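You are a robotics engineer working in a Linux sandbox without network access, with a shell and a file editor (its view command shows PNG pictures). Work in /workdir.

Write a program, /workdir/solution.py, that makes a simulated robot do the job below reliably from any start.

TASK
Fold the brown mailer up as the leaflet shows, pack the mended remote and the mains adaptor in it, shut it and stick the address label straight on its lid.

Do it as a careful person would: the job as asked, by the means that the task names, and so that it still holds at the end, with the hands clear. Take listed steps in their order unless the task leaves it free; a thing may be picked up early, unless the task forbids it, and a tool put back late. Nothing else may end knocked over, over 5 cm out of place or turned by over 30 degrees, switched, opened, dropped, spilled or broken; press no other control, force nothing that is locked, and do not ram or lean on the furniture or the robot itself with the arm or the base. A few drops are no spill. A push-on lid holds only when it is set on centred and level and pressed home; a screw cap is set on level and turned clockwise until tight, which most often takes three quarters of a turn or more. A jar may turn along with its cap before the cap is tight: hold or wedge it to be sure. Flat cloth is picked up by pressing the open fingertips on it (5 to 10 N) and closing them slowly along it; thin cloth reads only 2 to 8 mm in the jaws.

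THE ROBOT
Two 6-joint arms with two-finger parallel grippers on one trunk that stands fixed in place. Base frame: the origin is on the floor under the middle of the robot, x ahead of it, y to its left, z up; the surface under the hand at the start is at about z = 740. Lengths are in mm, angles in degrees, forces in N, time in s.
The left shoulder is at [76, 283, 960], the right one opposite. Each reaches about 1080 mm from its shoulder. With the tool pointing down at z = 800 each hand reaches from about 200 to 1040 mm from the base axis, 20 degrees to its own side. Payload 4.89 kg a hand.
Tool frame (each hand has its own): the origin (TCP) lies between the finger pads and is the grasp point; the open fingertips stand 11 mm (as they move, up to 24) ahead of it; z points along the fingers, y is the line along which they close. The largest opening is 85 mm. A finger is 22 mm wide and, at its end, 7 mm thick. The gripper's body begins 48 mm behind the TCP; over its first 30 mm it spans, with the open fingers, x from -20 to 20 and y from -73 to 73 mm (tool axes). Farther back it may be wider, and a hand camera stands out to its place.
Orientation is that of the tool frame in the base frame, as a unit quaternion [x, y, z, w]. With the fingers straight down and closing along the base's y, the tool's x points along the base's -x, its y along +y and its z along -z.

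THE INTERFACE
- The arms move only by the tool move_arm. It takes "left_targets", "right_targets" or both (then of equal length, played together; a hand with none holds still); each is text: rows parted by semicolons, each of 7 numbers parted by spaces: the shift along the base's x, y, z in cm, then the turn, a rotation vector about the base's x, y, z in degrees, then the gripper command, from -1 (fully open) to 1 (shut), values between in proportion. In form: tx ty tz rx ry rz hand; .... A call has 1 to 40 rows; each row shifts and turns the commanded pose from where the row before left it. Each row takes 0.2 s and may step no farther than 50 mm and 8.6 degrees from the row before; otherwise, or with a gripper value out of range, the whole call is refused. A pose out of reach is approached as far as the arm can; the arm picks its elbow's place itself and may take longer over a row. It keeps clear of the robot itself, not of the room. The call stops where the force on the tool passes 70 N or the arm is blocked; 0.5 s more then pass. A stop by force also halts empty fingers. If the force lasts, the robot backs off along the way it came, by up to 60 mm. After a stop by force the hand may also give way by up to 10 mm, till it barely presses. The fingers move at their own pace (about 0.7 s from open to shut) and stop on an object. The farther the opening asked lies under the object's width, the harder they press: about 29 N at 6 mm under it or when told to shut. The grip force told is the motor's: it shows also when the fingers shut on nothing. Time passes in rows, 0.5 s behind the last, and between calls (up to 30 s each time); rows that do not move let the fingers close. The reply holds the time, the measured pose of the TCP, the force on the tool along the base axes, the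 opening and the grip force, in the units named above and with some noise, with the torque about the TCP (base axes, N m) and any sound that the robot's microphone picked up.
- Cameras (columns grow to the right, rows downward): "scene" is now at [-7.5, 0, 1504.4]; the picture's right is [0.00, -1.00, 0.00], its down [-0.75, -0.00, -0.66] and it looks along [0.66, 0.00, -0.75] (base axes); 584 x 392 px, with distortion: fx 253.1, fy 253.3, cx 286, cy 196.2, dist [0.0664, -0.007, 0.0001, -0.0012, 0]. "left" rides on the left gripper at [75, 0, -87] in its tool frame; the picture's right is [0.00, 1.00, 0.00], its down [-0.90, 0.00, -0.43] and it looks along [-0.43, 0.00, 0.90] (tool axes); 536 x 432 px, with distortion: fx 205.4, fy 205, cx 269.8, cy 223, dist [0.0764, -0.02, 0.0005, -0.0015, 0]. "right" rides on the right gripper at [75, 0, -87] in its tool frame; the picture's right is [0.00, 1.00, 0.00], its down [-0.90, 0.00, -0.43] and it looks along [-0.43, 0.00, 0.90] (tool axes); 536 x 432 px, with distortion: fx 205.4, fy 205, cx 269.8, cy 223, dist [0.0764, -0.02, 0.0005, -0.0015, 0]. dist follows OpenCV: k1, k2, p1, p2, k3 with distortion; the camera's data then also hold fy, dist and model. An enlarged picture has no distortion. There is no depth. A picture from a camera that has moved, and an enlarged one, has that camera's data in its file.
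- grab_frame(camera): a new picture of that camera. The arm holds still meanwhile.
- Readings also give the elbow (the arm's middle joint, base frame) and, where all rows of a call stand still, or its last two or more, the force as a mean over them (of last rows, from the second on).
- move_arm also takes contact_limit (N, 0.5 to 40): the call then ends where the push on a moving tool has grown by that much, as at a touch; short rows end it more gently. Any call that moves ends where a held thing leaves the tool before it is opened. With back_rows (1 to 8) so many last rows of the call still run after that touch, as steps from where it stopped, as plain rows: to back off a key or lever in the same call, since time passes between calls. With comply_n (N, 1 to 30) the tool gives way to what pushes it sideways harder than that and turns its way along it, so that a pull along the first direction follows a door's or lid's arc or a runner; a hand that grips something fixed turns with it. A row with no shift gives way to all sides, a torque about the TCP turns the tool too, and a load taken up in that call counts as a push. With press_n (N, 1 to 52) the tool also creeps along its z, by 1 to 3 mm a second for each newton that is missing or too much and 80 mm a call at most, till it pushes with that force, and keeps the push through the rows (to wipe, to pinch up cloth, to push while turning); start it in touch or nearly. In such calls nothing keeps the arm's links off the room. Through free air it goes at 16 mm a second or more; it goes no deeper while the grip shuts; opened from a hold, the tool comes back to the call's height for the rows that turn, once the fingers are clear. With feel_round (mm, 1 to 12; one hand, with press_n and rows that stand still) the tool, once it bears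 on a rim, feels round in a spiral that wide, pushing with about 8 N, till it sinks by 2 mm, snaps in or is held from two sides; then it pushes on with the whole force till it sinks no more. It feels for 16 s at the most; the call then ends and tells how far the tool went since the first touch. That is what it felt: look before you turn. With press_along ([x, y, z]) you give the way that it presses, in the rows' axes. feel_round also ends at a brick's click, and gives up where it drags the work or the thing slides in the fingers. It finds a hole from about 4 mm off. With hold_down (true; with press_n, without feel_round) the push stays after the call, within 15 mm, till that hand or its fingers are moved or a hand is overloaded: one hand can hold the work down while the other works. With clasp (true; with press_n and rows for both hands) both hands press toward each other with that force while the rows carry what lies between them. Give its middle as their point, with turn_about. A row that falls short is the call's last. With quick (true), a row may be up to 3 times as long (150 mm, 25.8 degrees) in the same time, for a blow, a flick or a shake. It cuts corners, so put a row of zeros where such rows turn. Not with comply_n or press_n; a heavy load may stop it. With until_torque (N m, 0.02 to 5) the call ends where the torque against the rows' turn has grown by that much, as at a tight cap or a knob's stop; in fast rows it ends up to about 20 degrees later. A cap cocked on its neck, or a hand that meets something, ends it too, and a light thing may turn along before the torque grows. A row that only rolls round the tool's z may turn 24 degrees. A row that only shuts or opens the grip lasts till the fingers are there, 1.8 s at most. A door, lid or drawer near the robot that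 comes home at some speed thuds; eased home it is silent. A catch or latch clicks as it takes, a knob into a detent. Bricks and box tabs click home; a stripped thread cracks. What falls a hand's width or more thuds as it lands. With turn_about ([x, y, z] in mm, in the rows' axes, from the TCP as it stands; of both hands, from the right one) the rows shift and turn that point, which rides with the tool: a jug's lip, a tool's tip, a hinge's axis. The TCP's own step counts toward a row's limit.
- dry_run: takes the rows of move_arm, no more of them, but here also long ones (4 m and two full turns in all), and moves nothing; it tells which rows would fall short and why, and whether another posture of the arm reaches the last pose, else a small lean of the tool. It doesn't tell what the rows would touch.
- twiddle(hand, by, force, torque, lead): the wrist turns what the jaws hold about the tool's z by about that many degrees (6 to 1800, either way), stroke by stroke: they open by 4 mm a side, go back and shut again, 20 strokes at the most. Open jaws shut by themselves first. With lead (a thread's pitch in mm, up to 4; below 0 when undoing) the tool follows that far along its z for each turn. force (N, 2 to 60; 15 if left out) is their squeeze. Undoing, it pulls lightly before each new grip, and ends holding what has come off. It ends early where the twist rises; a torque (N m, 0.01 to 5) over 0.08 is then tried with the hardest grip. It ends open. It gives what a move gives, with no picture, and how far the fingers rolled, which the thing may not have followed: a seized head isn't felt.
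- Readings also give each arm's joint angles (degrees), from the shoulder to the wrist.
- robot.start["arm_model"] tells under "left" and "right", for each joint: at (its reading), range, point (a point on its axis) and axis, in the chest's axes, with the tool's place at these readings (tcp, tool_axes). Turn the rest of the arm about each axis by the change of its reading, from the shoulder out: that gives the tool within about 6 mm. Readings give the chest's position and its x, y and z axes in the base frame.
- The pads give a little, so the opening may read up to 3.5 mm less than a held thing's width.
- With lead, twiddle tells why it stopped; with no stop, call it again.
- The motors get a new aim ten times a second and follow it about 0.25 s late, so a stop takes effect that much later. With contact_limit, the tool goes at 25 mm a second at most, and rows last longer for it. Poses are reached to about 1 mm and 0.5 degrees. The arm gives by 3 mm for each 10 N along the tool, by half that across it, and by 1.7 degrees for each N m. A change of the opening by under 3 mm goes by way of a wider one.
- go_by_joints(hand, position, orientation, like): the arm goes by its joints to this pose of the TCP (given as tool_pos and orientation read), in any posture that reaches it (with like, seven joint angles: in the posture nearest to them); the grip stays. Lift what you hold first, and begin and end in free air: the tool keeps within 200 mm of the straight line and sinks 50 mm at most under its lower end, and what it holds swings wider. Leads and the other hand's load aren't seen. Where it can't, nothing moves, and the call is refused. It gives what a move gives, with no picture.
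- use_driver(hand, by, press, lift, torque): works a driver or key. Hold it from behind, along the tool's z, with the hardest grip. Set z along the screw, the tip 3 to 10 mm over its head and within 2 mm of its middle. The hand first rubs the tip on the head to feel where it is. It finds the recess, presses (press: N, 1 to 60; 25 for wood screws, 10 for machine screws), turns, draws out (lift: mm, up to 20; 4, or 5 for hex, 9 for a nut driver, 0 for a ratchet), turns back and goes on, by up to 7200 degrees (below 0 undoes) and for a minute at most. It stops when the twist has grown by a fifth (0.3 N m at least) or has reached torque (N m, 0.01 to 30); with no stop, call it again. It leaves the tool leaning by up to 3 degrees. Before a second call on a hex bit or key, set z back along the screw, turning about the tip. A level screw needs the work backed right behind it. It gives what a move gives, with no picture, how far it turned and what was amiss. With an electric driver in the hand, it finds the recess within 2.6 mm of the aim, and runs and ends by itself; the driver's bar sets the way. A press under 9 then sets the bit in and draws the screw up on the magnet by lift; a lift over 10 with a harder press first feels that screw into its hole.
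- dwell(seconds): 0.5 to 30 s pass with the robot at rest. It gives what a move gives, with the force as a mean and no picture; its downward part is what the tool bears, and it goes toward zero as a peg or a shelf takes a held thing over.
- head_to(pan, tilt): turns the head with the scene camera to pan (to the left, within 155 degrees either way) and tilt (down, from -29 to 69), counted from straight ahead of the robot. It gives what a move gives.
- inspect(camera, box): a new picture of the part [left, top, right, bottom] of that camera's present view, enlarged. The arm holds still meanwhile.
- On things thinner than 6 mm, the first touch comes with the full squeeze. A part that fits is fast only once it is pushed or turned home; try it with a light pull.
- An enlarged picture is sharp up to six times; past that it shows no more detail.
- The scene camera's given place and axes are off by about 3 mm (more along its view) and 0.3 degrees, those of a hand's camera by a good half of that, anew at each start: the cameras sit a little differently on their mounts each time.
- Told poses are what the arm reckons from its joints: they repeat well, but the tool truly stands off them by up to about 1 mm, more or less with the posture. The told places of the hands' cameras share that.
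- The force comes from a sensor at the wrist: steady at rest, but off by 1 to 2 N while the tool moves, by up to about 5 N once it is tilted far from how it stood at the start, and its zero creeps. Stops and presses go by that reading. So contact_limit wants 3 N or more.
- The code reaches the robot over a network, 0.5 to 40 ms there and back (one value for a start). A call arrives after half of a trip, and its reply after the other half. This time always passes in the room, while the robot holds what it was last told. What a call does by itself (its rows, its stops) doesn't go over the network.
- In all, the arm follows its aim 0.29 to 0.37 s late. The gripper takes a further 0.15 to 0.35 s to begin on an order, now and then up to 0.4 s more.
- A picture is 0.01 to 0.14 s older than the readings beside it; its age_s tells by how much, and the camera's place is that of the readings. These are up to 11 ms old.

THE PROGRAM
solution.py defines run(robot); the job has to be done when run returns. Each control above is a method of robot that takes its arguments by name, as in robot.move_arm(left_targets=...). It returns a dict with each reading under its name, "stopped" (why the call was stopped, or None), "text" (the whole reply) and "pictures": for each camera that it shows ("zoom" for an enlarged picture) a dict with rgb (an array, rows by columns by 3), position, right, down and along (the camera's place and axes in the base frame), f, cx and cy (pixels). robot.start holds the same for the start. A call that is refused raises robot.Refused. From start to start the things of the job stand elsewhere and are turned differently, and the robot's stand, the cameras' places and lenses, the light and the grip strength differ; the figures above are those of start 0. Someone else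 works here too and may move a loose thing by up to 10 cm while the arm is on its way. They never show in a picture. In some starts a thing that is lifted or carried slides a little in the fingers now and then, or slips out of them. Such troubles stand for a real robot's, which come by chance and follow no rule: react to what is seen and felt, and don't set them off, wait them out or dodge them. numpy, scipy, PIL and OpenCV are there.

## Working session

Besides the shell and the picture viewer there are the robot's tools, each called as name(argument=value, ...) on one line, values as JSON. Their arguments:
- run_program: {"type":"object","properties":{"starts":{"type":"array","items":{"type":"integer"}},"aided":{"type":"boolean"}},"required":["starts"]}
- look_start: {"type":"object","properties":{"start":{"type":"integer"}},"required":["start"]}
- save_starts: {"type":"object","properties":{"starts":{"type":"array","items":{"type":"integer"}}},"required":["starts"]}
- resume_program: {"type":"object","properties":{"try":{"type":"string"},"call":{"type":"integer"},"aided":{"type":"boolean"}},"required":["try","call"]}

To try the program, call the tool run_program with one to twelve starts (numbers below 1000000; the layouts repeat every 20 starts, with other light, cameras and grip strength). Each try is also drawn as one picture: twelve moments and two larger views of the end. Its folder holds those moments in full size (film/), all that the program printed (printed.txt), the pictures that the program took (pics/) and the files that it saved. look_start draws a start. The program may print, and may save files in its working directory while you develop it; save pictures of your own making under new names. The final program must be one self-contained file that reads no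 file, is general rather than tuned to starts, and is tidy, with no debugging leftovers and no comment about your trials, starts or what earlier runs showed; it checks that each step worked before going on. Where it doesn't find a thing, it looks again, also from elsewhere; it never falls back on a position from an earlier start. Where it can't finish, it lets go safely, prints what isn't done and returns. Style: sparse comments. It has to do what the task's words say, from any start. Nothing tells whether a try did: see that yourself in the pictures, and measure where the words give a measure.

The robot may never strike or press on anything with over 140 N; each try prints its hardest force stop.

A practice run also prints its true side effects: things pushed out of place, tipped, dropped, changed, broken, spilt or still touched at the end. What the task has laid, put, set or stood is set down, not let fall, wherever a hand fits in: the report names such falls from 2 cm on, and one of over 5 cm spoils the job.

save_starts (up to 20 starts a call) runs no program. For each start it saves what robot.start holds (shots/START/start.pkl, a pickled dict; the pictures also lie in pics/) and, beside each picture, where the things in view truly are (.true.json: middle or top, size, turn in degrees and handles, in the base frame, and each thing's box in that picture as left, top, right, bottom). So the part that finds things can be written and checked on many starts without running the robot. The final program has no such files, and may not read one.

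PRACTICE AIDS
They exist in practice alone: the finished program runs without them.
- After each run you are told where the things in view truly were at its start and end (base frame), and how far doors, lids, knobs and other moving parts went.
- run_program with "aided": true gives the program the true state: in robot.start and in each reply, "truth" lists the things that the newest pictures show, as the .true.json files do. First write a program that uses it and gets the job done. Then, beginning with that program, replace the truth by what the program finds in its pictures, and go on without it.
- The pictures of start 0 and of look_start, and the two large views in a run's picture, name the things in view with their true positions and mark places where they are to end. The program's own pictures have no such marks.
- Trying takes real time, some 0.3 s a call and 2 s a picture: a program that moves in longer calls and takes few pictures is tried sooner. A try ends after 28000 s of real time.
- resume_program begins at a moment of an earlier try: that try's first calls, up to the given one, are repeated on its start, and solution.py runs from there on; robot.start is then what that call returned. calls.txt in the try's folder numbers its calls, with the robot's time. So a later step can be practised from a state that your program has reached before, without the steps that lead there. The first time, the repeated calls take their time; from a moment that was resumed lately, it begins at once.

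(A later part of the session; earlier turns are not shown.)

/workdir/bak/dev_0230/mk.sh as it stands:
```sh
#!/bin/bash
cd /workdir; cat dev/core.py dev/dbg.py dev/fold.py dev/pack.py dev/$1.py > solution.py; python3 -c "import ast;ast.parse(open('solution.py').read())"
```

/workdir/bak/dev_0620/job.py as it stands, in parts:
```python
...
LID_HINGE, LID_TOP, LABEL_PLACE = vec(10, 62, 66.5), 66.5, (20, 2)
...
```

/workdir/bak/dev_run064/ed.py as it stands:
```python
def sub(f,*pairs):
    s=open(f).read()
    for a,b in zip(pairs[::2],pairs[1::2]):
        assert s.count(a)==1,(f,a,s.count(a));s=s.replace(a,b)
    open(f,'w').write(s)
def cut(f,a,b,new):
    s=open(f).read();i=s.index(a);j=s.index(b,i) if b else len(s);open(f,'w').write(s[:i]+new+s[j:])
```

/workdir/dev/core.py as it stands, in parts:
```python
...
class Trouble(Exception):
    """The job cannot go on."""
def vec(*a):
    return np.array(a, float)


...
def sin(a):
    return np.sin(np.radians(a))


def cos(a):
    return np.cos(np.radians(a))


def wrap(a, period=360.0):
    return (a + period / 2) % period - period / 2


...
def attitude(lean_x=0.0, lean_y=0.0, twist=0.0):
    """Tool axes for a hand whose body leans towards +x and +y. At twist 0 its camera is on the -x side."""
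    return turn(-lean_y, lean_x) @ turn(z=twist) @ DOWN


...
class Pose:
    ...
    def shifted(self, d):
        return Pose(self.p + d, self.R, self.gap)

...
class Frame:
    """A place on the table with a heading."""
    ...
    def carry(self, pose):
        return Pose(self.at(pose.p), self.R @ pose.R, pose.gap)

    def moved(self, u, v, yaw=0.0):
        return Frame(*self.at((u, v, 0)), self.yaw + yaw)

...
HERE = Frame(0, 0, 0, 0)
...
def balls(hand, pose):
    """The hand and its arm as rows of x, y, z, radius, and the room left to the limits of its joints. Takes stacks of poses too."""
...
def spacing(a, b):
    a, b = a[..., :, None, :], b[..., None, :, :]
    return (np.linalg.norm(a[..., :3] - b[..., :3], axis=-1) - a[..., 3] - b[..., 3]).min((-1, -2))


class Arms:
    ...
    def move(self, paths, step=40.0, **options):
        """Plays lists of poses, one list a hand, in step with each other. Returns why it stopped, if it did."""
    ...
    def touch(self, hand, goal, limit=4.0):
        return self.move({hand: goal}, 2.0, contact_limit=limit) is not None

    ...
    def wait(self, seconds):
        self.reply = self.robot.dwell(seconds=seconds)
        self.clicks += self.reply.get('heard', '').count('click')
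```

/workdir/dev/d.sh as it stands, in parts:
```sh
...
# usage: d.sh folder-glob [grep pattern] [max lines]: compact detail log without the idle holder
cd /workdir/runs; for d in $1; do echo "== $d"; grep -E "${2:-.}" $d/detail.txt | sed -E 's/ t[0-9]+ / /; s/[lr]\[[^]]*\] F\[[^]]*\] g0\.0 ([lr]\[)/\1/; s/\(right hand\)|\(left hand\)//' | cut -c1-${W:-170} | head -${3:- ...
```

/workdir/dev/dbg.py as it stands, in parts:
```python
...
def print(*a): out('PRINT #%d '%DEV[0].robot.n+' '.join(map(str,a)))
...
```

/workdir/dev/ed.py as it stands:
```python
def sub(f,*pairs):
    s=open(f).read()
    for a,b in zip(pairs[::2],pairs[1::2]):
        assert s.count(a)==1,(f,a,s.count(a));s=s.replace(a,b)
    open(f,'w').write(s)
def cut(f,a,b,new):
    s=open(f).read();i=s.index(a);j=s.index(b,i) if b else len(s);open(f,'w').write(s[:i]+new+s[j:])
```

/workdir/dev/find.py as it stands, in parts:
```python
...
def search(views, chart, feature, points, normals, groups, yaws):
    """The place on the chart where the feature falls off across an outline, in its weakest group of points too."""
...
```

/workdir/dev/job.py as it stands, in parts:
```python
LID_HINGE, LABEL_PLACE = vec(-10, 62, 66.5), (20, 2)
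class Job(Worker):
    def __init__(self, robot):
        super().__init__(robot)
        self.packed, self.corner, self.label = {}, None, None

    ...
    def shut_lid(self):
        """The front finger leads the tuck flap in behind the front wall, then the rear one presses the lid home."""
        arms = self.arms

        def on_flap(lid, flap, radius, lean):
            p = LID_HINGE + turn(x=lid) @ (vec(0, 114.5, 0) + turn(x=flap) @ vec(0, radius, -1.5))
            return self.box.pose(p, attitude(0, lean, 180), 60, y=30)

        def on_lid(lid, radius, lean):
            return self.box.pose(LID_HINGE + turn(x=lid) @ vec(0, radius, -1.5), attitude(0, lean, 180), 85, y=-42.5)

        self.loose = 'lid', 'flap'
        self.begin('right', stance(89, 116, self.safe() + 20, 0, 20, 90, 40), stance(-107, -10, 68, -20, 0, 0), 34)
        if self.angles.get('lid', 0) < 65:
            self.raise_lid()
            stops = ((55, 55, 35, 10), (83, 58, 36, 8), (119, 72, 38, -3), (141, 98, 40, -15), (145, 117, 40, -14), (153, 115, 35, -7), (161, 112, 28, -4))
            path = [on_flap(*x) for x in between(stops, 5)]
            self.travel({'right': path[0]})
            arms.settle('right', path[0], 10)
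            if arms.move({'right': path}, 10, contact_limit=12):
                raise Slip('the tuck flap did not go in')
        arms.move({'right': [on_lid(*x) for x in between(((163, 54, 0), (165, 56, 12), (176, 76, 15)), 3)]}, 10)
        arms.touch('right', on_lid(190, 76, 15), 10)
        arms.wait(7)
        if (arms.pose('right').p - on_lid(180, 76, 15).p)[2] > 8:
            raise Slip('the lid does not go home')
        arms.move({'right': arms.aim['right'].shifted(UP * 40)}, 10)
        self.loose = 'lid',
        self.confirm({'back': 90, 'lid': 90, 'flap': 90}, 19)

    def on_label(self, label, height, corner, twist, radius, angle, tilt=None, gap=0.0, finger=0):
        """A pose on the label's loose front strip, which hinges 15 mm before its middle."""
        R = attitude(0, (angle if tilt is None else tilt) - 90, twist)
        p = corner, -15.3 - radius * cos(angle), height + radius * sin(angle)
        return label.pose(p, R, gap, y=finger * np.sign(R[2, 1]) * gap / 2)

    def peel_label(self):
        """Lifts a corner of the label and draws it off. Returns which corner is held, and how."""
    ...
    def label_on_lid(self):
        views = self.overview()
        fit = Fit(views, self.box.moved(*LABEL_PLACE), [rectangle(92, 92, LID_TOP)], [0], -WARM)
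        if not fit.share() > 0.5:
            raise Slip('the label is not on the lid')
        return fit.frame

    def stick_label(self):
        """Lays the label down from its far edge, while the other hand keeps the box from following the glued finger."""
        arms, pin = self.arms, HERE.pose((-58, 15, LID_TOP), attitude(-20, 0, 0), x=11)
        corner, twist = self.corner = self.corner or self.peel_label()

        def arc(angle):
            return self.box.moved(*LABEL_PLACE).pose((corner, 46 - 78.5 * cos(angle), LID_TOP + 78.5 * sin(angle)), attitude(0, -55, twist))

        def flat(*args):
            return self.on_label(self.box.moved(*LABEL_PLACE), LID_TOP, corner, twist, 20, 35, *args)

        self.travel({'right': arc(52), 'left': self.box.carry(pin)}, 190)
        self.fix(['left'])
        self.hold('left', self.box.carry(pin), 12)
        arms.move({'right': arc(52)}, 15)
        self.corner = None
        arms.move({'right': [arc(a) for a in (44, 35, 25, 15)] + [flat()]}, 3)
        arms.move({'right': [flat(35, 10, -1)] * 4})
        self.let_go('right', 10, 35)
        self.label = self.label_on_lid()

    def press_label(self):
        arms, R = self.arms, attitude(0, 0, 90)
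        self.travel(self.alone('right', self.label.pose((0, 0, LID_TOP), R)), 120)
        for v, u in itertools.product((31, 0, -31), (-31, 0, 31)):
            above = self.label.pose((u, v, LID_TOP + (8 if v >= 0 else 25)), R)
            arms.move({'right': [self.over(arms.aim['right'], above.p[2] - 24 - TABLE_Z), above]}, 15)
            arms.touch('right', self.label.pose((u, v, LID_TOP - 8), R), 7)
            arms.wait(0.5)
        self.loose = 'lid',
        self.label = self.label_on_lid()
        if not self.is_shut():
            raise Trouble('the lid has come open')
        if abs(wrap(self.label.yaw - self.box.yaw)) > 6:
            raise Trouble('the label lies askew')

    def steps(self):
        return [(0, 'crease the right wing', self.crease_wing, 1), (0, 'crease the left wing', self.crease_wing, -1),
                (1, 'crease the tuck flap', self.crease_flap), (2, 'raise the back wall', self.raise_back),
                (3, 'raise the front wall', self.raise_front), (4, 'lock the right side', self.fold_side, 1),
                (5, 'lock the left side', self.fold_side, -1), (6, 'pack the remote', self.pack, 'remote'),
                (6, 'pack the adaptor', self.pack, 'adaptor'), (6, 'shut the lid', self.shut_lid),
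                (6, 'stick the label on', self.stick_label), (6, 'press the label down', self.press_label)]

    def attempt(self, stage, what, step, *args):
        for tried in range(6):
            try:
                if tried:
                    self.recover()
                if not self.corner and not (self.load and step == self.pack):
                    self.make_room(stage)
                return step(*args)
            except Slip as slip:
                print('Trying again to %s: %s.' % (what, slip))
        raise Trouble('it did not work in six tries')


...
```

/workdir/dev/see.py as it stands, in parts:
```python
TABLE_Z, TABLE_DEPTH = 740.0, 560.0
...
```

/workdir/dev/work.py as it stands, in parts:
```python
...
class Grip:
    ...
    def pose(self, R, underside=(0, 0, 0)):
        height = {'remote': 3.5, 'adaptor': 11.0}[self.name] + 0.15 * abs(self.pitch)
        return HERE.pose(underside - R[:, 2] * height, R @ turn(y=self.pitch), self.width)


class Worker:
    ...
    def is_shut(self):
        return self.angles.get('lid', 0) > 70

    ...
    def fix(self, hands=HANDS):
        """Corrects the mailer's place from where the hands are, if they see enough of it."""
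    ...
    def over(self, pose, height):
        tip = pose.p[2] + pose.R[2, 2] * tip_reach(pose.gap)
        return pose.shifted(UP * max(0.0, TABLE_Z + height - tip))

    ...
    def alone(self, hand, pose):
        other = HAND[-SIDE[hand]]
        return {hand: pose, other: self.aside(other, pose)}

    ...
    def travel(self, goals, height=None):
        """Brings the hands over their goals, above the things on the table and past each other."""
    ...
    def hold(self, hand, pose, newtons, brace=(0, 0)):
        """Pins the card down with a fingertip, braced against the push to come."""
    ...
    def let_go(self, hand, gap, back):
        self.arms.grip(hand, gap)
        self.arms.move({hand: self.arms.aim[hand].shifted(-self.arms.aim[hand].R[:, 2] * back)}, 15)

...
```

resume_program(try="064_start27", call=444, aided=true)

```text
start 27: the program ran to its end; ended at 1159 s after 153 calls; force stops 0; side effects: px label is still touched; picture: runs/066_start27/film.png
truly, at the start (base frame, mm): brown mailer middle [525.0, 72.0, 741.0], turned -73.0 degrees; mended remote middle [320.0, 217.0, 748.0], turned -74.0 degrees; brown mailer inside top [529.0, 73.0, 743.0], turned -73.0 degrees; mains adaptor middle [587.0, 349.0, 751.0], turned -79.0 degrees; address label middle [752.0, -268.0, 815.0], turned -44.0 degrees; brown mailer right inner wall middle [584.0, -124.0, 741.0], turned to 0.0 degrees (shut 90.0, open 0.0); brown mailer right wall top middle [574.0, -91.0, 741.0], turned to 0.0 degrees (shut 90.0, open 0.0); brown mailer right outer wall middle [563.0, -56.0, 741.0], turned to -0.0 degrees (shut 90.0, open 0.0); brown mailer right front ear middle [474.0, -73.0, 741.0], turned to -0.0 degrees (shut 90.0,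 open 0.0); brown mailer right back ear middle [647.0, -21.0, 741.0], turned to 0.0 degrees (shut 90.0, open 0.0); label feeder middle [778.0, -241.0, 777.0], turned -44.0 degrees; brown mailer left inner wall middle [466.0, 268.0, 741.0], turned to 0.0 degrees (shut 90.0, open 0.0); brown mailer left wall top middle [476.0, 234.0, 741.0], turned to 0.0 degrees (shut 90.0, open 0.0); brown mailer left outer wall middle [487.0, 200.0, 741.0], turned to -0.0 degrees (shut 90.0, open 0.0); brown mailer left back ear middle [576.0, 216.0, 741.0], turned to 0.0 degrees (shut 90.0, open 0.0); brown mailer right lid wing middle [732.0, 15.0, 741.0], turned to 0.0 degrees (shut 90.0, open 0.0)
truly, at the end (base frame, mm): address label middle [822.0, -382.0, 1035.0], turned 46.0 degrees; brown mailer right wall top middle [543.0, -36.0, 806.0], turned to 90.5 degrees (shut 90.0, open 0.0); brown mailer right back ear middle [578.0, -45.0, 775.0], turned to 89.5 degrees (shut 90.0, open 0.0); brown mailer right lid wing middle [553.0, -30.0, 780.0], turned to 89.4 degrees (shut 90.0, open 0.0); label feeder middle [778.0, -241.0, 777.0], turned -44.0 degrees; brown mailer right outer wall middle [542.0, -39.0, 774.0], turned to 89.5 degrees (shut 90.0, open 0.0); mast saddle middle [909.0, -336.0, 748.0], turned 45.0 degrees; brown mailer lid middle [574.0, 57.0, 804.0], turned to 97.7 degrees (shut 90.0, open 0.0); brown mailer back wall middle [627.0, 44.0, 774.0], turned to 84.5 degrees (shut 90.0, open 0.0); folded dipole middle [1011.0, -325.0, 758.0], turned -45.0 degrees; flat reflector middle [1054.0, -368.0, 750.0], turned -45.0 degrees; brown mailer tuck flap middle [515.0, 71.0, 773.0], turned to 81.0 degrees (shut 90.0, open 0.0); brown mailer front wall middle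 [507.0, 74.0, 774.0], turned to 84.8 degrees (shut 90.0, open 0.0); mast strap middle [1015.0, -230.0, 747.0], turned 45.0 degrees; brown mailer left wall top middle [590.0, 154.0, 806.0], turned to 90.6 degrees (shut 90.0, open 0.0); wing nut middle [1029.0, -506.0, 751.0], turned 45.0 degrees
truly, parts that move: brown mailer right inner wall turns from 90 (shut) to 0 (open) degrees: 0 at the start, 0 to 110.9 on the way, 88.9 at the end; brown mailer right wall top turns from 90 (shut) to 0 (open) degrees: 0 at the start, 0 to 90.9 on the way, 90.5 at the end; brown mailer right outer wall turns from 90 (shut) to 0 (open) degrees: -0 at the start, -0 to 90.4 on the way, 89.5 at the end; brown mailer right front ear turns from 90 (shut) to 0 (open) degrees: -0 at the start, -23.3 to 149.9 on the way, 89.5 at the end; brown mailer right back ear turns from 90 (shut) to 0 (open) degrees: 0 at the start, -57.1 to 150.1 on the way, 89.5 at the end; brown mailer left inner wall turns from 90 (shut) to 0 (open) degrees: 0 at the start, -0.1 to 110.1 on the way, 88.8 at the end; brown mailer left wall top turns from 90 (shut) to 0 (open) degrees: 0 at the start, 0 to 93.6 on the way, 90.6 at the end; brown mailer left outer wall turns from 90 (shut) to 0 (open) degrees: -0 at the start, -0 to 90.5 on the way, 89.5 at the end
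```

```bash
cd /workdir/dev; cut -c1-150 ../runs/066_start27/log.txt | head -20; grep -E 'drag/' ../runs/066_start27/detail.txt | cut -c1-150 | head -14
```

```text
drag #464 by [-50. 30.]-12 left [17. -2.1]+3.0
margin [-17.]
{'LWt': 89.8, 'RWt': 90.0, 'Lid': 95.1, 'LLidw': 94.9, 'LfE': 89.5, 'LiW': 89.6, 'LoW': 89.5, 'LbE': 89.5, 'RbE': 89.5, 'RLidw': 89.4, 'RiW': 89.3, 'R
overview/<genexpr> #488 t1003 [-3.1 7.6]-2.3>[-0.2 -6.9]-0.4 1.00/196 SUBST?
overview/<genexpr> #488 t1003 [-1.5 -1.3]-0.2>[-0.2 -6.9]-0.4 1.00/196 SUBST?
drag #488 by [70.8 25.4]-20 left [-20. 0.3]+3.9
drag/fix #492 t1006 [-0.2 -6.9]-0.4>[-0.5 -6.2]-0.5 1.00/72 SUBST?
overview/<genexpr> #507 t1021 [-1.5 -4.2]-0.6>[-0.6 -6.5]-0.1 0.99/196 SUBST?
overview/<genexpr> #507 t1021 [-1.6 -1.2]-1.5>[-0.6 -6.5]-0.1 0.99/196 SUBST?
drag #507 by [20. -1.7]-4 left [-6.4 2.1]+0.6
stick_label/fix #526 t1060 [-0.6 -6.5]-0.1>[0.2 -5.7]+0.0 0.97/80 SUBST?
overview/<genexpr> #542 t1090 [0.2 -5.7]+0.0>[-0.9 -6.6]-0.1 0.99/196 SUBST?
overview/<genexpr> #542 t1090 [0.2 -2.7]+0.0>[-0.9 -6.6]-0.1 1.00/196 SUBST?
PRINT #542 Trying again to stick the label on: the label is not on the lid.
overview/<genexpr> #546 t1092 [-0.9 -6.6]-0.1>[-0.8 -6.1]-0.1 1.00/196 SUBST?
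overview/<genexpr> #546 t1092 [-0.9 -0.6]-0.1>[-0.8 -6.1]-0.1 1.00/196 SUBST?
PRINT #553 Trying again to stick the label on: the label is not where it was.
 JUMP #554 overview/travel/see address label [821.0, -383.0, 1035.0]->[681.0, -67.0, 1005.0] yaw 46.0->46.0
overview/<genexpr> #557 t1106 [-0.8 -6.1]-0.1>[-0.8 -6.3]-0.1 1.00/196 SUBST?
overview/<genexpr> #557 t1106 [-0.8 -0.1]-0.1>[-0.8 -6.3]-0.1 1.00/196 SUBST?
#445 t959 drag/drag/travel l[-96.5 -0. 92.5] F[-1 0 1] g0.0 r[97.4 0.3 93.4] F[-1 0 -1] g0.0 box[0. 0.]+0.0 LLidw=95 LWt=87 LbE=90 LfE=90 LiW=93 Lid=9
#446 t960 drag/drag/fix box[0. 0.]+0.0 
drag/fix #448 t960 [0. 0.]+0.0>[-0.4 -3.1]-0.4 0.99/87
#449 t962 drag/drag/settle l[-96.4 0.2 75.7] F[-1 -1 2] g0.0 box[-0.4 -3.1]-0.4 
#450 t963 drag/drag/settle r[97.4 -0. 75.9] F[0 0 0] g0.0 box[-0.4 -3.1]-0.4 
#451 t964 test/drag/drag l[-96.2 0.5 68.9] F[-1 0 4] g0.0 r[97.3 0. 68.7] F[-1 0 -1] g0.0 box[-0.4 -3.1]-0.4 
#452 t965 test/drag/drag l[-95.8 0.5 68.7] F[-1 -2 11] g0.0 r[97.2 0. 68.] F[0 -1 6] g0.0 box[-0.4 -3.1]-0.4 
#453 t966 test/drag/drag l[-96.2 0.5 68.7] F[0 -2 12] g0.0 r[96.9 0. 68.] F[0 -2 8] g0.0 box[-0.4 -3.1]-0.4 
#454 t967 test/drag/drag l[-102.6 5.2 68.6] F[4 -3 14] g0.0 r[90.3 -0.4 67.7] F[3 1 9] g0.0 box[-4. -1.1]-1.4 LWt=88 
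#455 t968 test/drag/drag l[-111.3 13.5 68.3] F[4 -4 13] g0.0 r[81.1 0.5 66.9] F[5 0 9] g0.0 box[-9.2 2.5]-3.4 LWt=90 LiW=90 RWt=88 RiW=93 
#456 t969 test/drag/drag l[-119.4 22.5 68.1] F[5 -4 13] g0.0 r[73.1 2.7 67.] F[4 -2 11] g0.0 box[-15.2 7.2]-4.4 
#457 t970 test/drag/drag l[-127.4 30.8 68.] F[3 -5 13] g0.0 r[64.2 3.7 66.9] F[5 -1 10] g0.0 box[-22.6 10.3]-6.4 RWt=90 RiW=91 
#458 t971 test/drag/drag l[-134.6 38.6 67.7] F[4 -5 13] g0.0 r[55. 5.4 66.] F[4 -1 11] g0.0 box[-29.8 14.3]-8.4 
#459 t972 test/drag/drag l[-143.5 47.5 66.1] F[2 -3 9] g0.0 r[46.2 7.7 64.9] F[4 -1 7] g0.0 box[-35. 17.9]-9.4 
```

```bash
cd /workdir/runs; grep -E '^#(51[4-9]|52[0-9]|53[0-9]) ' 066_start27/detail.txt | sed -E 's/ t[0-9]+ / /; s/stick_label//; s/ box\[[^]]*\][-+0-9.]*//' | cut -c1-200; for s in 26 30; do grep -E '^#[0-9]+ t[0-9]+ (stick_label|stick_label/let_go\S*) ' 064_start$s/detail.txt | sed -E 's/ t[0-9]+ / /; s/stick_label//; s/ box\[[^]]*\][-+0-9.]*//; s/l\[[^]]*\] F\[[^]]*\] g0.0//' | cut -c1-200; done
```

```text
#514 /peel_label/settle r[318. 265.6 77.] F[-3 2 -6] g21.9 lab[272.5 251.6 75.]+60/0 z[814.0, 816.0] 
#515 /peel_label/settle r[318.2 265.5 85.8] F[-3 2 -6] g21.9 lab[272.5 251.6 78.]+60/0 z[814.0, 822.0] 
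#516 /peel_label/settle r[316.8 266.1 86.6] F[-3 2 -6] g21.9 lab[272.5 251.6 79.]+60/0 z[814.0, 824.0] 
#517 /peel_label/grip r[317.1 266. 86.1] F[-2 2 -6] g0.3 lab[272.5 251.6 84.]+60/0 z[814.0, 834.0] 
#518 go_on//peel_label r[303.3 273.8 94.7] F[3 -3 -3] g0.3 lab[271.5 251.3 90.]+60/0 z[814.0, 847.0] 
#519 go_on//peel_label r[303.5 273.9 94.6] F[2 -2 -9] g0.3 lab[271.5 251.3 90.]+60/0 z[814.0, 847.0] 
#520 go_on//peel_label r[303.3 276. 100.] F[0 -1 -2] g0.3 lab[271.7 254.5 94.]+59/9 z[815.0, 852.0] 
#521 go_on//peel_label r[303.3 276.1 102.6] F[0 0 -1] g0.3 lab[272.7 254.7 95.]+59/13 z[815.0, 855.0] 
#522 go_on//peel_label r[303.4 276.1 107.1] F[-1 0 -2] g0.3 lab[272.7 254.7 97.]+59/17 z[815.0, 860.0] 
#523 go_on//peel_label r[303. 274.4 194.1] F[0 -1 -1] g0.3 lab[284.6 244.3 160.]+60/90 z[854.0, 946.0] 
#524 go_on//travel l[-47. 15.5 190.] F[-1 -1 1] g0.0 r[55.9 -0.5 189.5] F[-1 3 -2] g0.3 lab[21.3 21.6 165.]+5/49 z[868.0, 941.0] 
#525 go_on//fix lab[21.3 21.6 165.]+5/48 z[868.0, 941.0] 
#527 /hold/settle l[-47.9 15.4 78.9] F[-1 0 2] g0.0 lab[22. 22.4 165.]+5/48 z[868.0, 941.0] 
#528 go_on//hold l[-47.8 15.1 70.] F[0 -1 5] g0.0 lab[22. 22.4 165.]+5/48 z[868.0, 941.0] 
#529 /hold/bear l[-47.9 15.1 69.9] F[0 -2 9] g0.0 lab[22. 22.4 165.]+5/48 z[868.0, 941.0] 
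#530 /hold/bear l[-47.8 15.1 69.8] F[-1 0 11] g0.0 lab[22. 22.4 165.]+5/48 z[868.0, 941.0] 
#531 /hold/pin l[-47.8 15.1 69.7] F[-1 0 13] g0.0 lab[22. 22.4 165.]+5/48 z[868.0, 941.0] 
#532 test/go_on/ l[-47.8 15.1 69.7] F[-1 0 11] g0.0 r[55.9 -0.4 128.3] F[-1 3 -2] g0.3 lab[21.1 22.1 104.]+4/49 z[807.0, 880.0] 
#533 test/go_on/ l[-47.8 15.1 69.8] F[0 0 11] g0.0 r[56.1 -29.8 78.] F[-1 3 -2] g0.3 lab[19.8 2.2 75.]+0/1 z[806.0, 825.0] 
#534 test/go_on/ l[-47.8 15.1 69.8] F[0 0 12] g0.0 r[56.2 -26.9 82.] F[-1 2 -2] g10.0 lab[18.9 2. 76.]+1/2 z[806.0, 826.0] 
#535 /let_go/grip l[-47.8 15.1 69.8] F[0 0 11] g0.0 r[56.2 -26.9 81.9] F[-1 2 -2] g10.0 lab[18.9 2. 76.]+1/2 z[806.0, 826.0] 
#536 go_on//let_go l[-47.8 15.1 69.8] F[0 0 11] g0.0 r[56.1 -55.9 101.8] F[-1 3 -3] g10.0 lab[19.1 -27.8 86.]+2/21 z[806.0, 846.0] 
#537 travel/rise/let_up l[-47.6 13.9 87.5] F[0 -1 1] g0.0 lab[19.1 -27.8 86.]+3/20 z[806.0, 846.0] 
#538 overview/travel/rise l[-47.7 14.4 92.8] F[1 -1 1] g0.0 lab[19.1 -27.8 86.]+3/20 z[806.0, 847.0] 
#539 overview/overview/travel l[-64.5 -72.8 299.5] F[0 -1 1] g0.0 r[66.7 150.9 299.4] F[0 -1 -1] g0.3 lab[96.3 133.7 265.]+150/89 z[958.0, 1051.0] 
#493   r[55.1 0.6 127.5] F[0 2 0] g0.5 lab[21.8 24.6 102.]+4/46 z[808.0, 877.0] 
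#494   r[55.6 -28.4 77.4] F[-1 3 0] g0.5 lab[21. 7.1 73.]+0/2 z[804.0, 823.0] 
#495   r[56.3 -26.7 81.5] F[0 3 -2] g9.9 lab[21. 7.1 73.]+0/2 z[804.0, 823.0] 
#496 /let_go/grip  r[56.2 -26.7 81.5] F[0 2 -2] g9.9 lab[21. 7.1 73.]+0/2 z[804.0, 823.0] 
#497 /let_go  r[56.5 -55.3 101.2] F[0 2 -1] g9.9 lab[21.5 4.3 66.]+0/2 z[804.0, 809.0] 
#478   r[56.4 -0.1 127.7] F[0 2 -2] g0.4 lab[22.1 24.6 102.]+4/46 z[808.0, 877.0] 
#479   r[56.6 -30. 77.3] F[0 3 0] g0.4 lab[20.2 5.1 73.]+1/2 z[804.0, 823.0] 
#480   r[56.4 -27.2 81.7] F[0 1 -2] g9.9 lab[20.2 5.1 73.]+1/2 z[804.0, 823.0] 
#481 /let_go/grip  r[56.4 -27.2 81.6] F[0 1 -2] g9.9 lab[20.2 5.1 73.]+1/2 z[804.0, 823.0] 
#482 /let_go  r[56.1 -55.6 101.] F[1 2 -3] g9.9 lab[21.7 3.4 66.]+1/2 z[804.0, 809.0] 
```

```bash
cd /workdir/runs; for s in 26 30 27 38; do python3 - $s <<'E'
import re,sys
A={};o=[];last=None
for l in open('064_start%s/detail.txt'%sys.argv[1]):
    for k,v in re.findall(r' (\w+)=(-?\d+)',l): A[k]=int(v)
    m=re.match(r'#(\d+) t\d+ (\S+)',l)
    if m and A.get('Lid',0)>60 and A.get('LoW',0)>80:
        k=(A['bW'],A['Lid'],A['T'],A['fW'])
        if k!=last:
            r=re.search(r'r(\[[^]]*\] F\[[^]]*\])',l)
            o.append('%s %s b%d L%d T%d f%d'%((m.group(2)[-14:],r.group(1) if r else '')+k))
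        last=k
print(sys.argv[1],'\n   '.join(o))
E
done
```

```text
26 shut_lid [-10.3 -16.7 106.2] F[0 -3 2] b86 L61 T96 f85
   shut_lid [-10. -16.5 80.6] F[-1 -4 6] b86 L78 T96 f85
   shut_lid [-9.5 -54.5 84.8] F[1 1 3] b86 L91 T87 f85
   shut_lid/touch [-9.8 -51.9 73.8] F[0 2 3] b86 L96 T83 f85
30 shut_lid [-10.6 -16.7 106.5] F[1 -3 2] b86 L61 T94 f84
   shut_lid [-11.1 -15.6 80.8] F[0 0 4] b86 L78 T96 f84
   shut_lid [-10.7 -54.5 85.6] F[1 2 3] b86 L89 T88 f84
   shut_lid/touch [-10.6 -52.1 73.9] F[-1 1 4] b86 L96 T83 f84
27 shut_lid [-10.3 -16.1 81.4] F[1 -4 5] b85 L76 T99 f85
   shut_lid [-10. -53.7 85.] F[0 0 2] b85 L89 T89 f85
   shut_lid/touch [-10. -50.2 72.4] F[-1 -1 2] b85 L95 T84 f85
38 shut_lid [-9.9 -16.1 106.2] F[1 -6 3] b85 L62 T99 f86
   shut_lid [-10.3 -15.8 82.3] F[4 -5 9] b85 L74 T107 f86
   shut_lid [-10.4 -54.4 84.8] F[-1 1 2] b85 L84 T94 f86
   shut_lid/touch [-10.7 -50. 73.1] F[-1 -1 2] b91 L91 T88 f86
```

```bash
cd /workdir/dev; cat > e.py <<'E'
from ed import *
sub('job.py','''        arms.touch('right', on_lid(190, 76, 15), 10)
        arms.wait(7)
''','''        arms.touch('right', on_lid(190, 76, 15), 10)
        # Drawing the lid forward stands the back wall upright.
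        arms.move({'right': [arms.aim['right'].shifted(self.box.R @ vec(0, v, -2.5)) for v in (0, -9)]}, 3)
        arms.wait(7)
''',"self.packed, self.corner, self.label = {}, None, None","self.packed, self.corner, self.laid = {}, None, False")
cut('job.py','    def stick_label','    def steps','''    def stick_label(self):
        """Lays the label down from its far edge. The other hand then pins it, or it would follow the glued finger."""
        if self.laid:
            return
        arms = self.arms
        corner, twist = self.corner = self.corner or self.peel_label()

        def arc(angle):
            return self.box.moved(*LABEL_PLACE).pose((corner, 46 - 78.5 * cos(angle), LID_TOP + 78.5 * sin(angle)), attitude(0, -55, twist))

        def flat(*args):
            return self.on_label(self.box.moved(*LABEL_PLACE), LID_TOP, corner, twist, 20, 35, *args)

        def pin(u):
            return self.box.moved(*LABEL_PLACE).pose((u, 28, LID_TOP - 1), attitude(-20, 0, 0), x=11)

        self.travel({'right': arc(52), 'left': pin(-78)}, 190)
        self.fix(['left'])
        arms.move({'right': arc(52)}, 15)
        self.corner, self.laid = None, True
        try:
            arms.move({'right': [arc(a) for a in (44, 35, 25, 15)] + [flat()]}, 3)
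            self.hold('left', pin(-28), 12)
        finally:
            arms.move({'right': [flat(35, 10, -1)] * 4})
            self.let_go('right', 10, 35)

    def press_label(self):
        arms, R, label = self.arms, attitude(0, 0, 90), self.label_on_lid()
        self.travel(self.alone('right', label.pose((0, 0, LID_TOP), R)), 120)
        for v, u in itertools.product((31, 0, -31), (-31, 0, 31)):
            above = label.pose((u, v, LID_TOP + (8 if v >= 0 else 25)), R)
            arms.move({'right': [self.over(arms.aim['right'], above.p[2] - 24 - TABLE_Z), above]}, 15)
            arms.touch('right', label.pose((u, v, LID_TOP - 8), R), 7)
            arms.wait(0.5)
        self.loose = 'lid',
        label = self.label_on_lid()
        if not self.is_shut():
            raise Trouble('the lid has come open')
        if abs(wrap(label.yaw - self.box.yaw)) > 6:
            raise Trouble('the label lies askew')

''')
sub('job.py',"if not self.corner and not (self.load and step == self.pack):","if not (self.corner or self.laid or self.load and step == self.pack):")
E
python3 e.py; cat > t20.py <<'E'
from off import *
b=HERE
for corner in (-36,36):
  for twist in (0,180):
    R=Job.on_label(None,b.moved(*LABEL_PLACE),LID_TOP,corner,twist,20,35,35,10,-1)
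    for u,v in((-28,28),):
        L=b.moved(*LABEL_PLACE).pose((u,v,LID_TOP-1),attitude(-20,0,0),x=11)
        F=Frame(550,0,740,-90);A=balls('left',F.carry(L))[0][:15];B=balls('right',F.carry(R))[0][:15]
        print(corner,twist,spacing(A,B))
E
python3 t20.py; grep -E '== shut' ../runs/064_start27/log.txt;  grep -E 'shut_lid' ../runs/064_start27/detail.txt | cut -c1-40 | sed -n '1p;$p'
```

```text
-36 0 3.9166675613981567
-36 180 3.9166675613981567
36 0 50.74833389343716
36 180 50.74833389343716
== shut the lid #444 t956 Lid=95 T=84
#406 t878 shut_lid/travel l[-106.9 -10.8
#442 t956 shut_lid/overview/overview box
```

```bash
cd /workdir/dev; ls -la; cat mk.sh; wc -l *.py
```

```text
total 896
drwxr-xr-x 2 agent agent   4096 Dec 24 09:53 .
drwxr-xr-x 8 agent agent   4096 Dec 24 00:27 ..
-rw-r--r-- 1 agent agent  10879 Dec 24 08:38 core.py
-rw-r--r-- 1 agent agent   9651 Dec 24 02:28 core2.py
-rwxr-xr-x 1 agent agent    339 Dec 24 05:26 d.sh
-rw-r--r-- 1 agent agent    870 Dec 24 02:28 data.py
-rw-r--r-- 1 agent agent   6965 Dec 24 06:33 dbg.py
-rw-r--r-- 1 agent agent   3517 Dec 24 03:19 dbg_old.py
-rw-r--r-- 1 agent agent   2592 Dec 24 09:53 e.py
-rw-r--r-- 1 agent agent    855 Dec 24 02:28 e1.py
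-rw-r--r-- 1 agent agent   1613 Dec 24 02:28 e10.py
-rw-r--r-- 1 agent agent    815 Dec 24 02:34 e11.py
-rw-r--r-- 1 agent agent   1647 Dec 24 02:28 e2.py
-rw-r--r-- 1 agent agent    954 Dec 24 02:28 e3.py
-rw-r--r-- 1 agent agent   1189 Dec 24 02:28 e4.py
-rw-r--r-- 1 agent agent   1603 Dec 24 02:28 e5.py
-rw-r--r-- 1 agent agent    549 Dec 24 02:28 e6.py
-rw-r--r-- 1 agent agent    326 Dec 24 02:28 e7.py
-rw-r--r-- 1 agent agent    631 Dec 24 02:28 e8.py
-rw-r--r-- 1 agent agent   1437 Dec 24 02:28 e9.py
-rw-r--r-- 1 agent agent    293 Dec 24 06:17 ed.py
-rw-r--r-- 1 agent agent    516 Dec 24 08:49 f1.txt
-rw-r--r-- 1 agent agent    311 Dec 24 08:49 f2.txt
-rw-r--r-- 1 agent agent   3832 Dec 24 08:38 fake.py
-rw-r--r-- 1 agent agent   2491 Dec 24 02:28 feas.py
-rw-r--r-- 1 agent agent   3498 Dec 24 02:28 feas2.py
-rw-r--r-- 1 agent agent  12848 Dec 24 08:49 find.py
-rw-r--r-- 1 agent agent  13214 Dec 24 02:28 fold.py
-rw-r--r-- 1 agent agent    978 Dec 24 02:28 gr.py
-rw-r--r-- 1 agent agent  22971 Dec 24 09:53 job.py
-rwxr-xr-x 1 agent agent    252 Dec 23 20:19 l.sh
-rw-r--r-- 1 agent agent   1139 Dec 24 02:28 lay.py
-rw-r--r-- 1 agent agent   4478 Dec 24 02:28 lib0.py
-rwxr-xr-x 1 agent agent    283 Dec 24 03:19 mk.sh
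-rw-r--r-- 1 agent agent    703 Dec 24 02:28 mont.py
-rw-r--r-- 1 agent agent   1783 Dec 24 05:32 off.py
-rw-r--r-- 1 agent agent   1535 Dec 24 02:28 ortho.py
-rw-r--r-- 1 agent agent   3050 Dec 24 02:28 pack.py
-rw-r--r-- 1 agent agent  10628 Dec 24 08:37 plan.py
-rw-r--r-- 1 agent agent 548590 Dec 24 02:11 rec.pkl
-rw-r--r-- 1 agent agent   1614 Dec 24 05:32 res.py
-rw-r--r-- 1 agent agent   5010 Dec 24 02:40 see.py
-rw-r--r-- 1 agent agent   1071 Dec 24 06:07 sil.py
-rw-r--r-- 1 agent agent    513 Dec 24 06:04 t1.py
-rw-r--r-- 1 agent agent    535 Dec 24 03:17 t10.py
-rw-r--r-- 1 agent agent   1115 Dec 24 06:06 t11.py
-rw-r--r-- 1 agent agent   1144 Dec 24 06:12 t12.py
-rw-r--r-- 1 agent agent    516 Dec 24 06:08 t13.py
-rw-r--r-- 1 agent agent    703 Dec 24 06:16 t14.py
-rw-r--r-- 1 agent agent    975 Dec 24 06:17 t15.py
-rw-r--r-- 1 agent agent   1407 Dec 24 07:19 t16.py
-rw-r--r-- 1 agent agent    606 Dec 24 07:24 t17.py
-rw-r--r-- 1 agent agent   1176 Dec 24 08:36 t18.py
-rw-r--r-- 1 agent agent    484 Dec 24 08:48 t19.py
-rw-r--r-- 1 agent agent    659 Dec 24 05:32 t2.py
-rw-r--r-- 1 agent agent    403 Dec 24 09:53 t20.py
-rw-r--r-- 1 agent agent    914 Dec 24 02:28 t3.py
-rw-r--r-- 1 agent agent    800 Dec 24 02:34 t4.py
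-rw-r--r-- 1 agent agent    366 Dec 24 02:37 t5.py
-rw-r--r-- 1 agent agent    935 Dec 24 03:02 t6.py
-rw-r--r-- 1 agent agent    740 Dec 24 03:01 t7.py
-rw-r--r-- 1 agent agent   2245 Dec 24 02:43 t8.py
-rw-r--r-- 1 agent agent    552 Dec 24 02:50 t9.py
-rw-r--r-- 1 agent agent   1722 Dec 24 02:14 tables.pkl
-rw-r--r-- 1 agent agent    412 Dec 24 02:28 tri.py
-rw-r--r-- 1 agent agent  18188 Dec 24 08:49 work.py
-rw-r--r-- 1 agent agent    283 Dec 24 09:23 x.py
#!/bin/bash
# usage: mk.sh [extra files]   (dbg for the logging wrapper)
cd /workdir/dev; cat core.py see.py find.py plan.py work.py job.py $(for f in "$@"; do echo $f.py; done) > ../solution.py; python3 -c "import ast;ast.parse(open('../solution.py').read())"; wc -l ../solution.py
   271 core.py
   247 core2.py
    17 data.py
    98 dbg.py
    58 dbg_old.py
    52 e.py
    21 e1.py
    22 e10.py
    18 e11.py
    33 e2.py
    17 e3.py
    22 e4.py
    31 e5.py
    12 e6.py
     9 e7.py
    11 e8.py
    19 e9.py
     7 ed.py
    67 fake.py
    50 feas.py
    52 feas2.py
   226 find.py
   274 fold.py
    19 gr.py
   450 job.py
    18 lay.py
    79 lib0.py
    15 mont.py
    25 off.py
    28 ortho.py
    64 pack.py
   165 plan.py
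    32 res.py
   104 see.py
    20 sil.py
     9 t1.py
     5 t10.py
    23 t11.py
    16 t12.py
     9 t13.py
    10 t14.py
    15 t15.py
    24 t16.py
     8 t17.py
    16 t18.py
     9 t19.py
     9 t2.py
     9 t20.py
    12 t3.py
    16 t4.py
     8 t5.py
    14 t6.py
    13 t7.py
    34 t8.py
     7 t9.py
     9 tri.py
   369 work.py
     7 x.py
  3304 total
```

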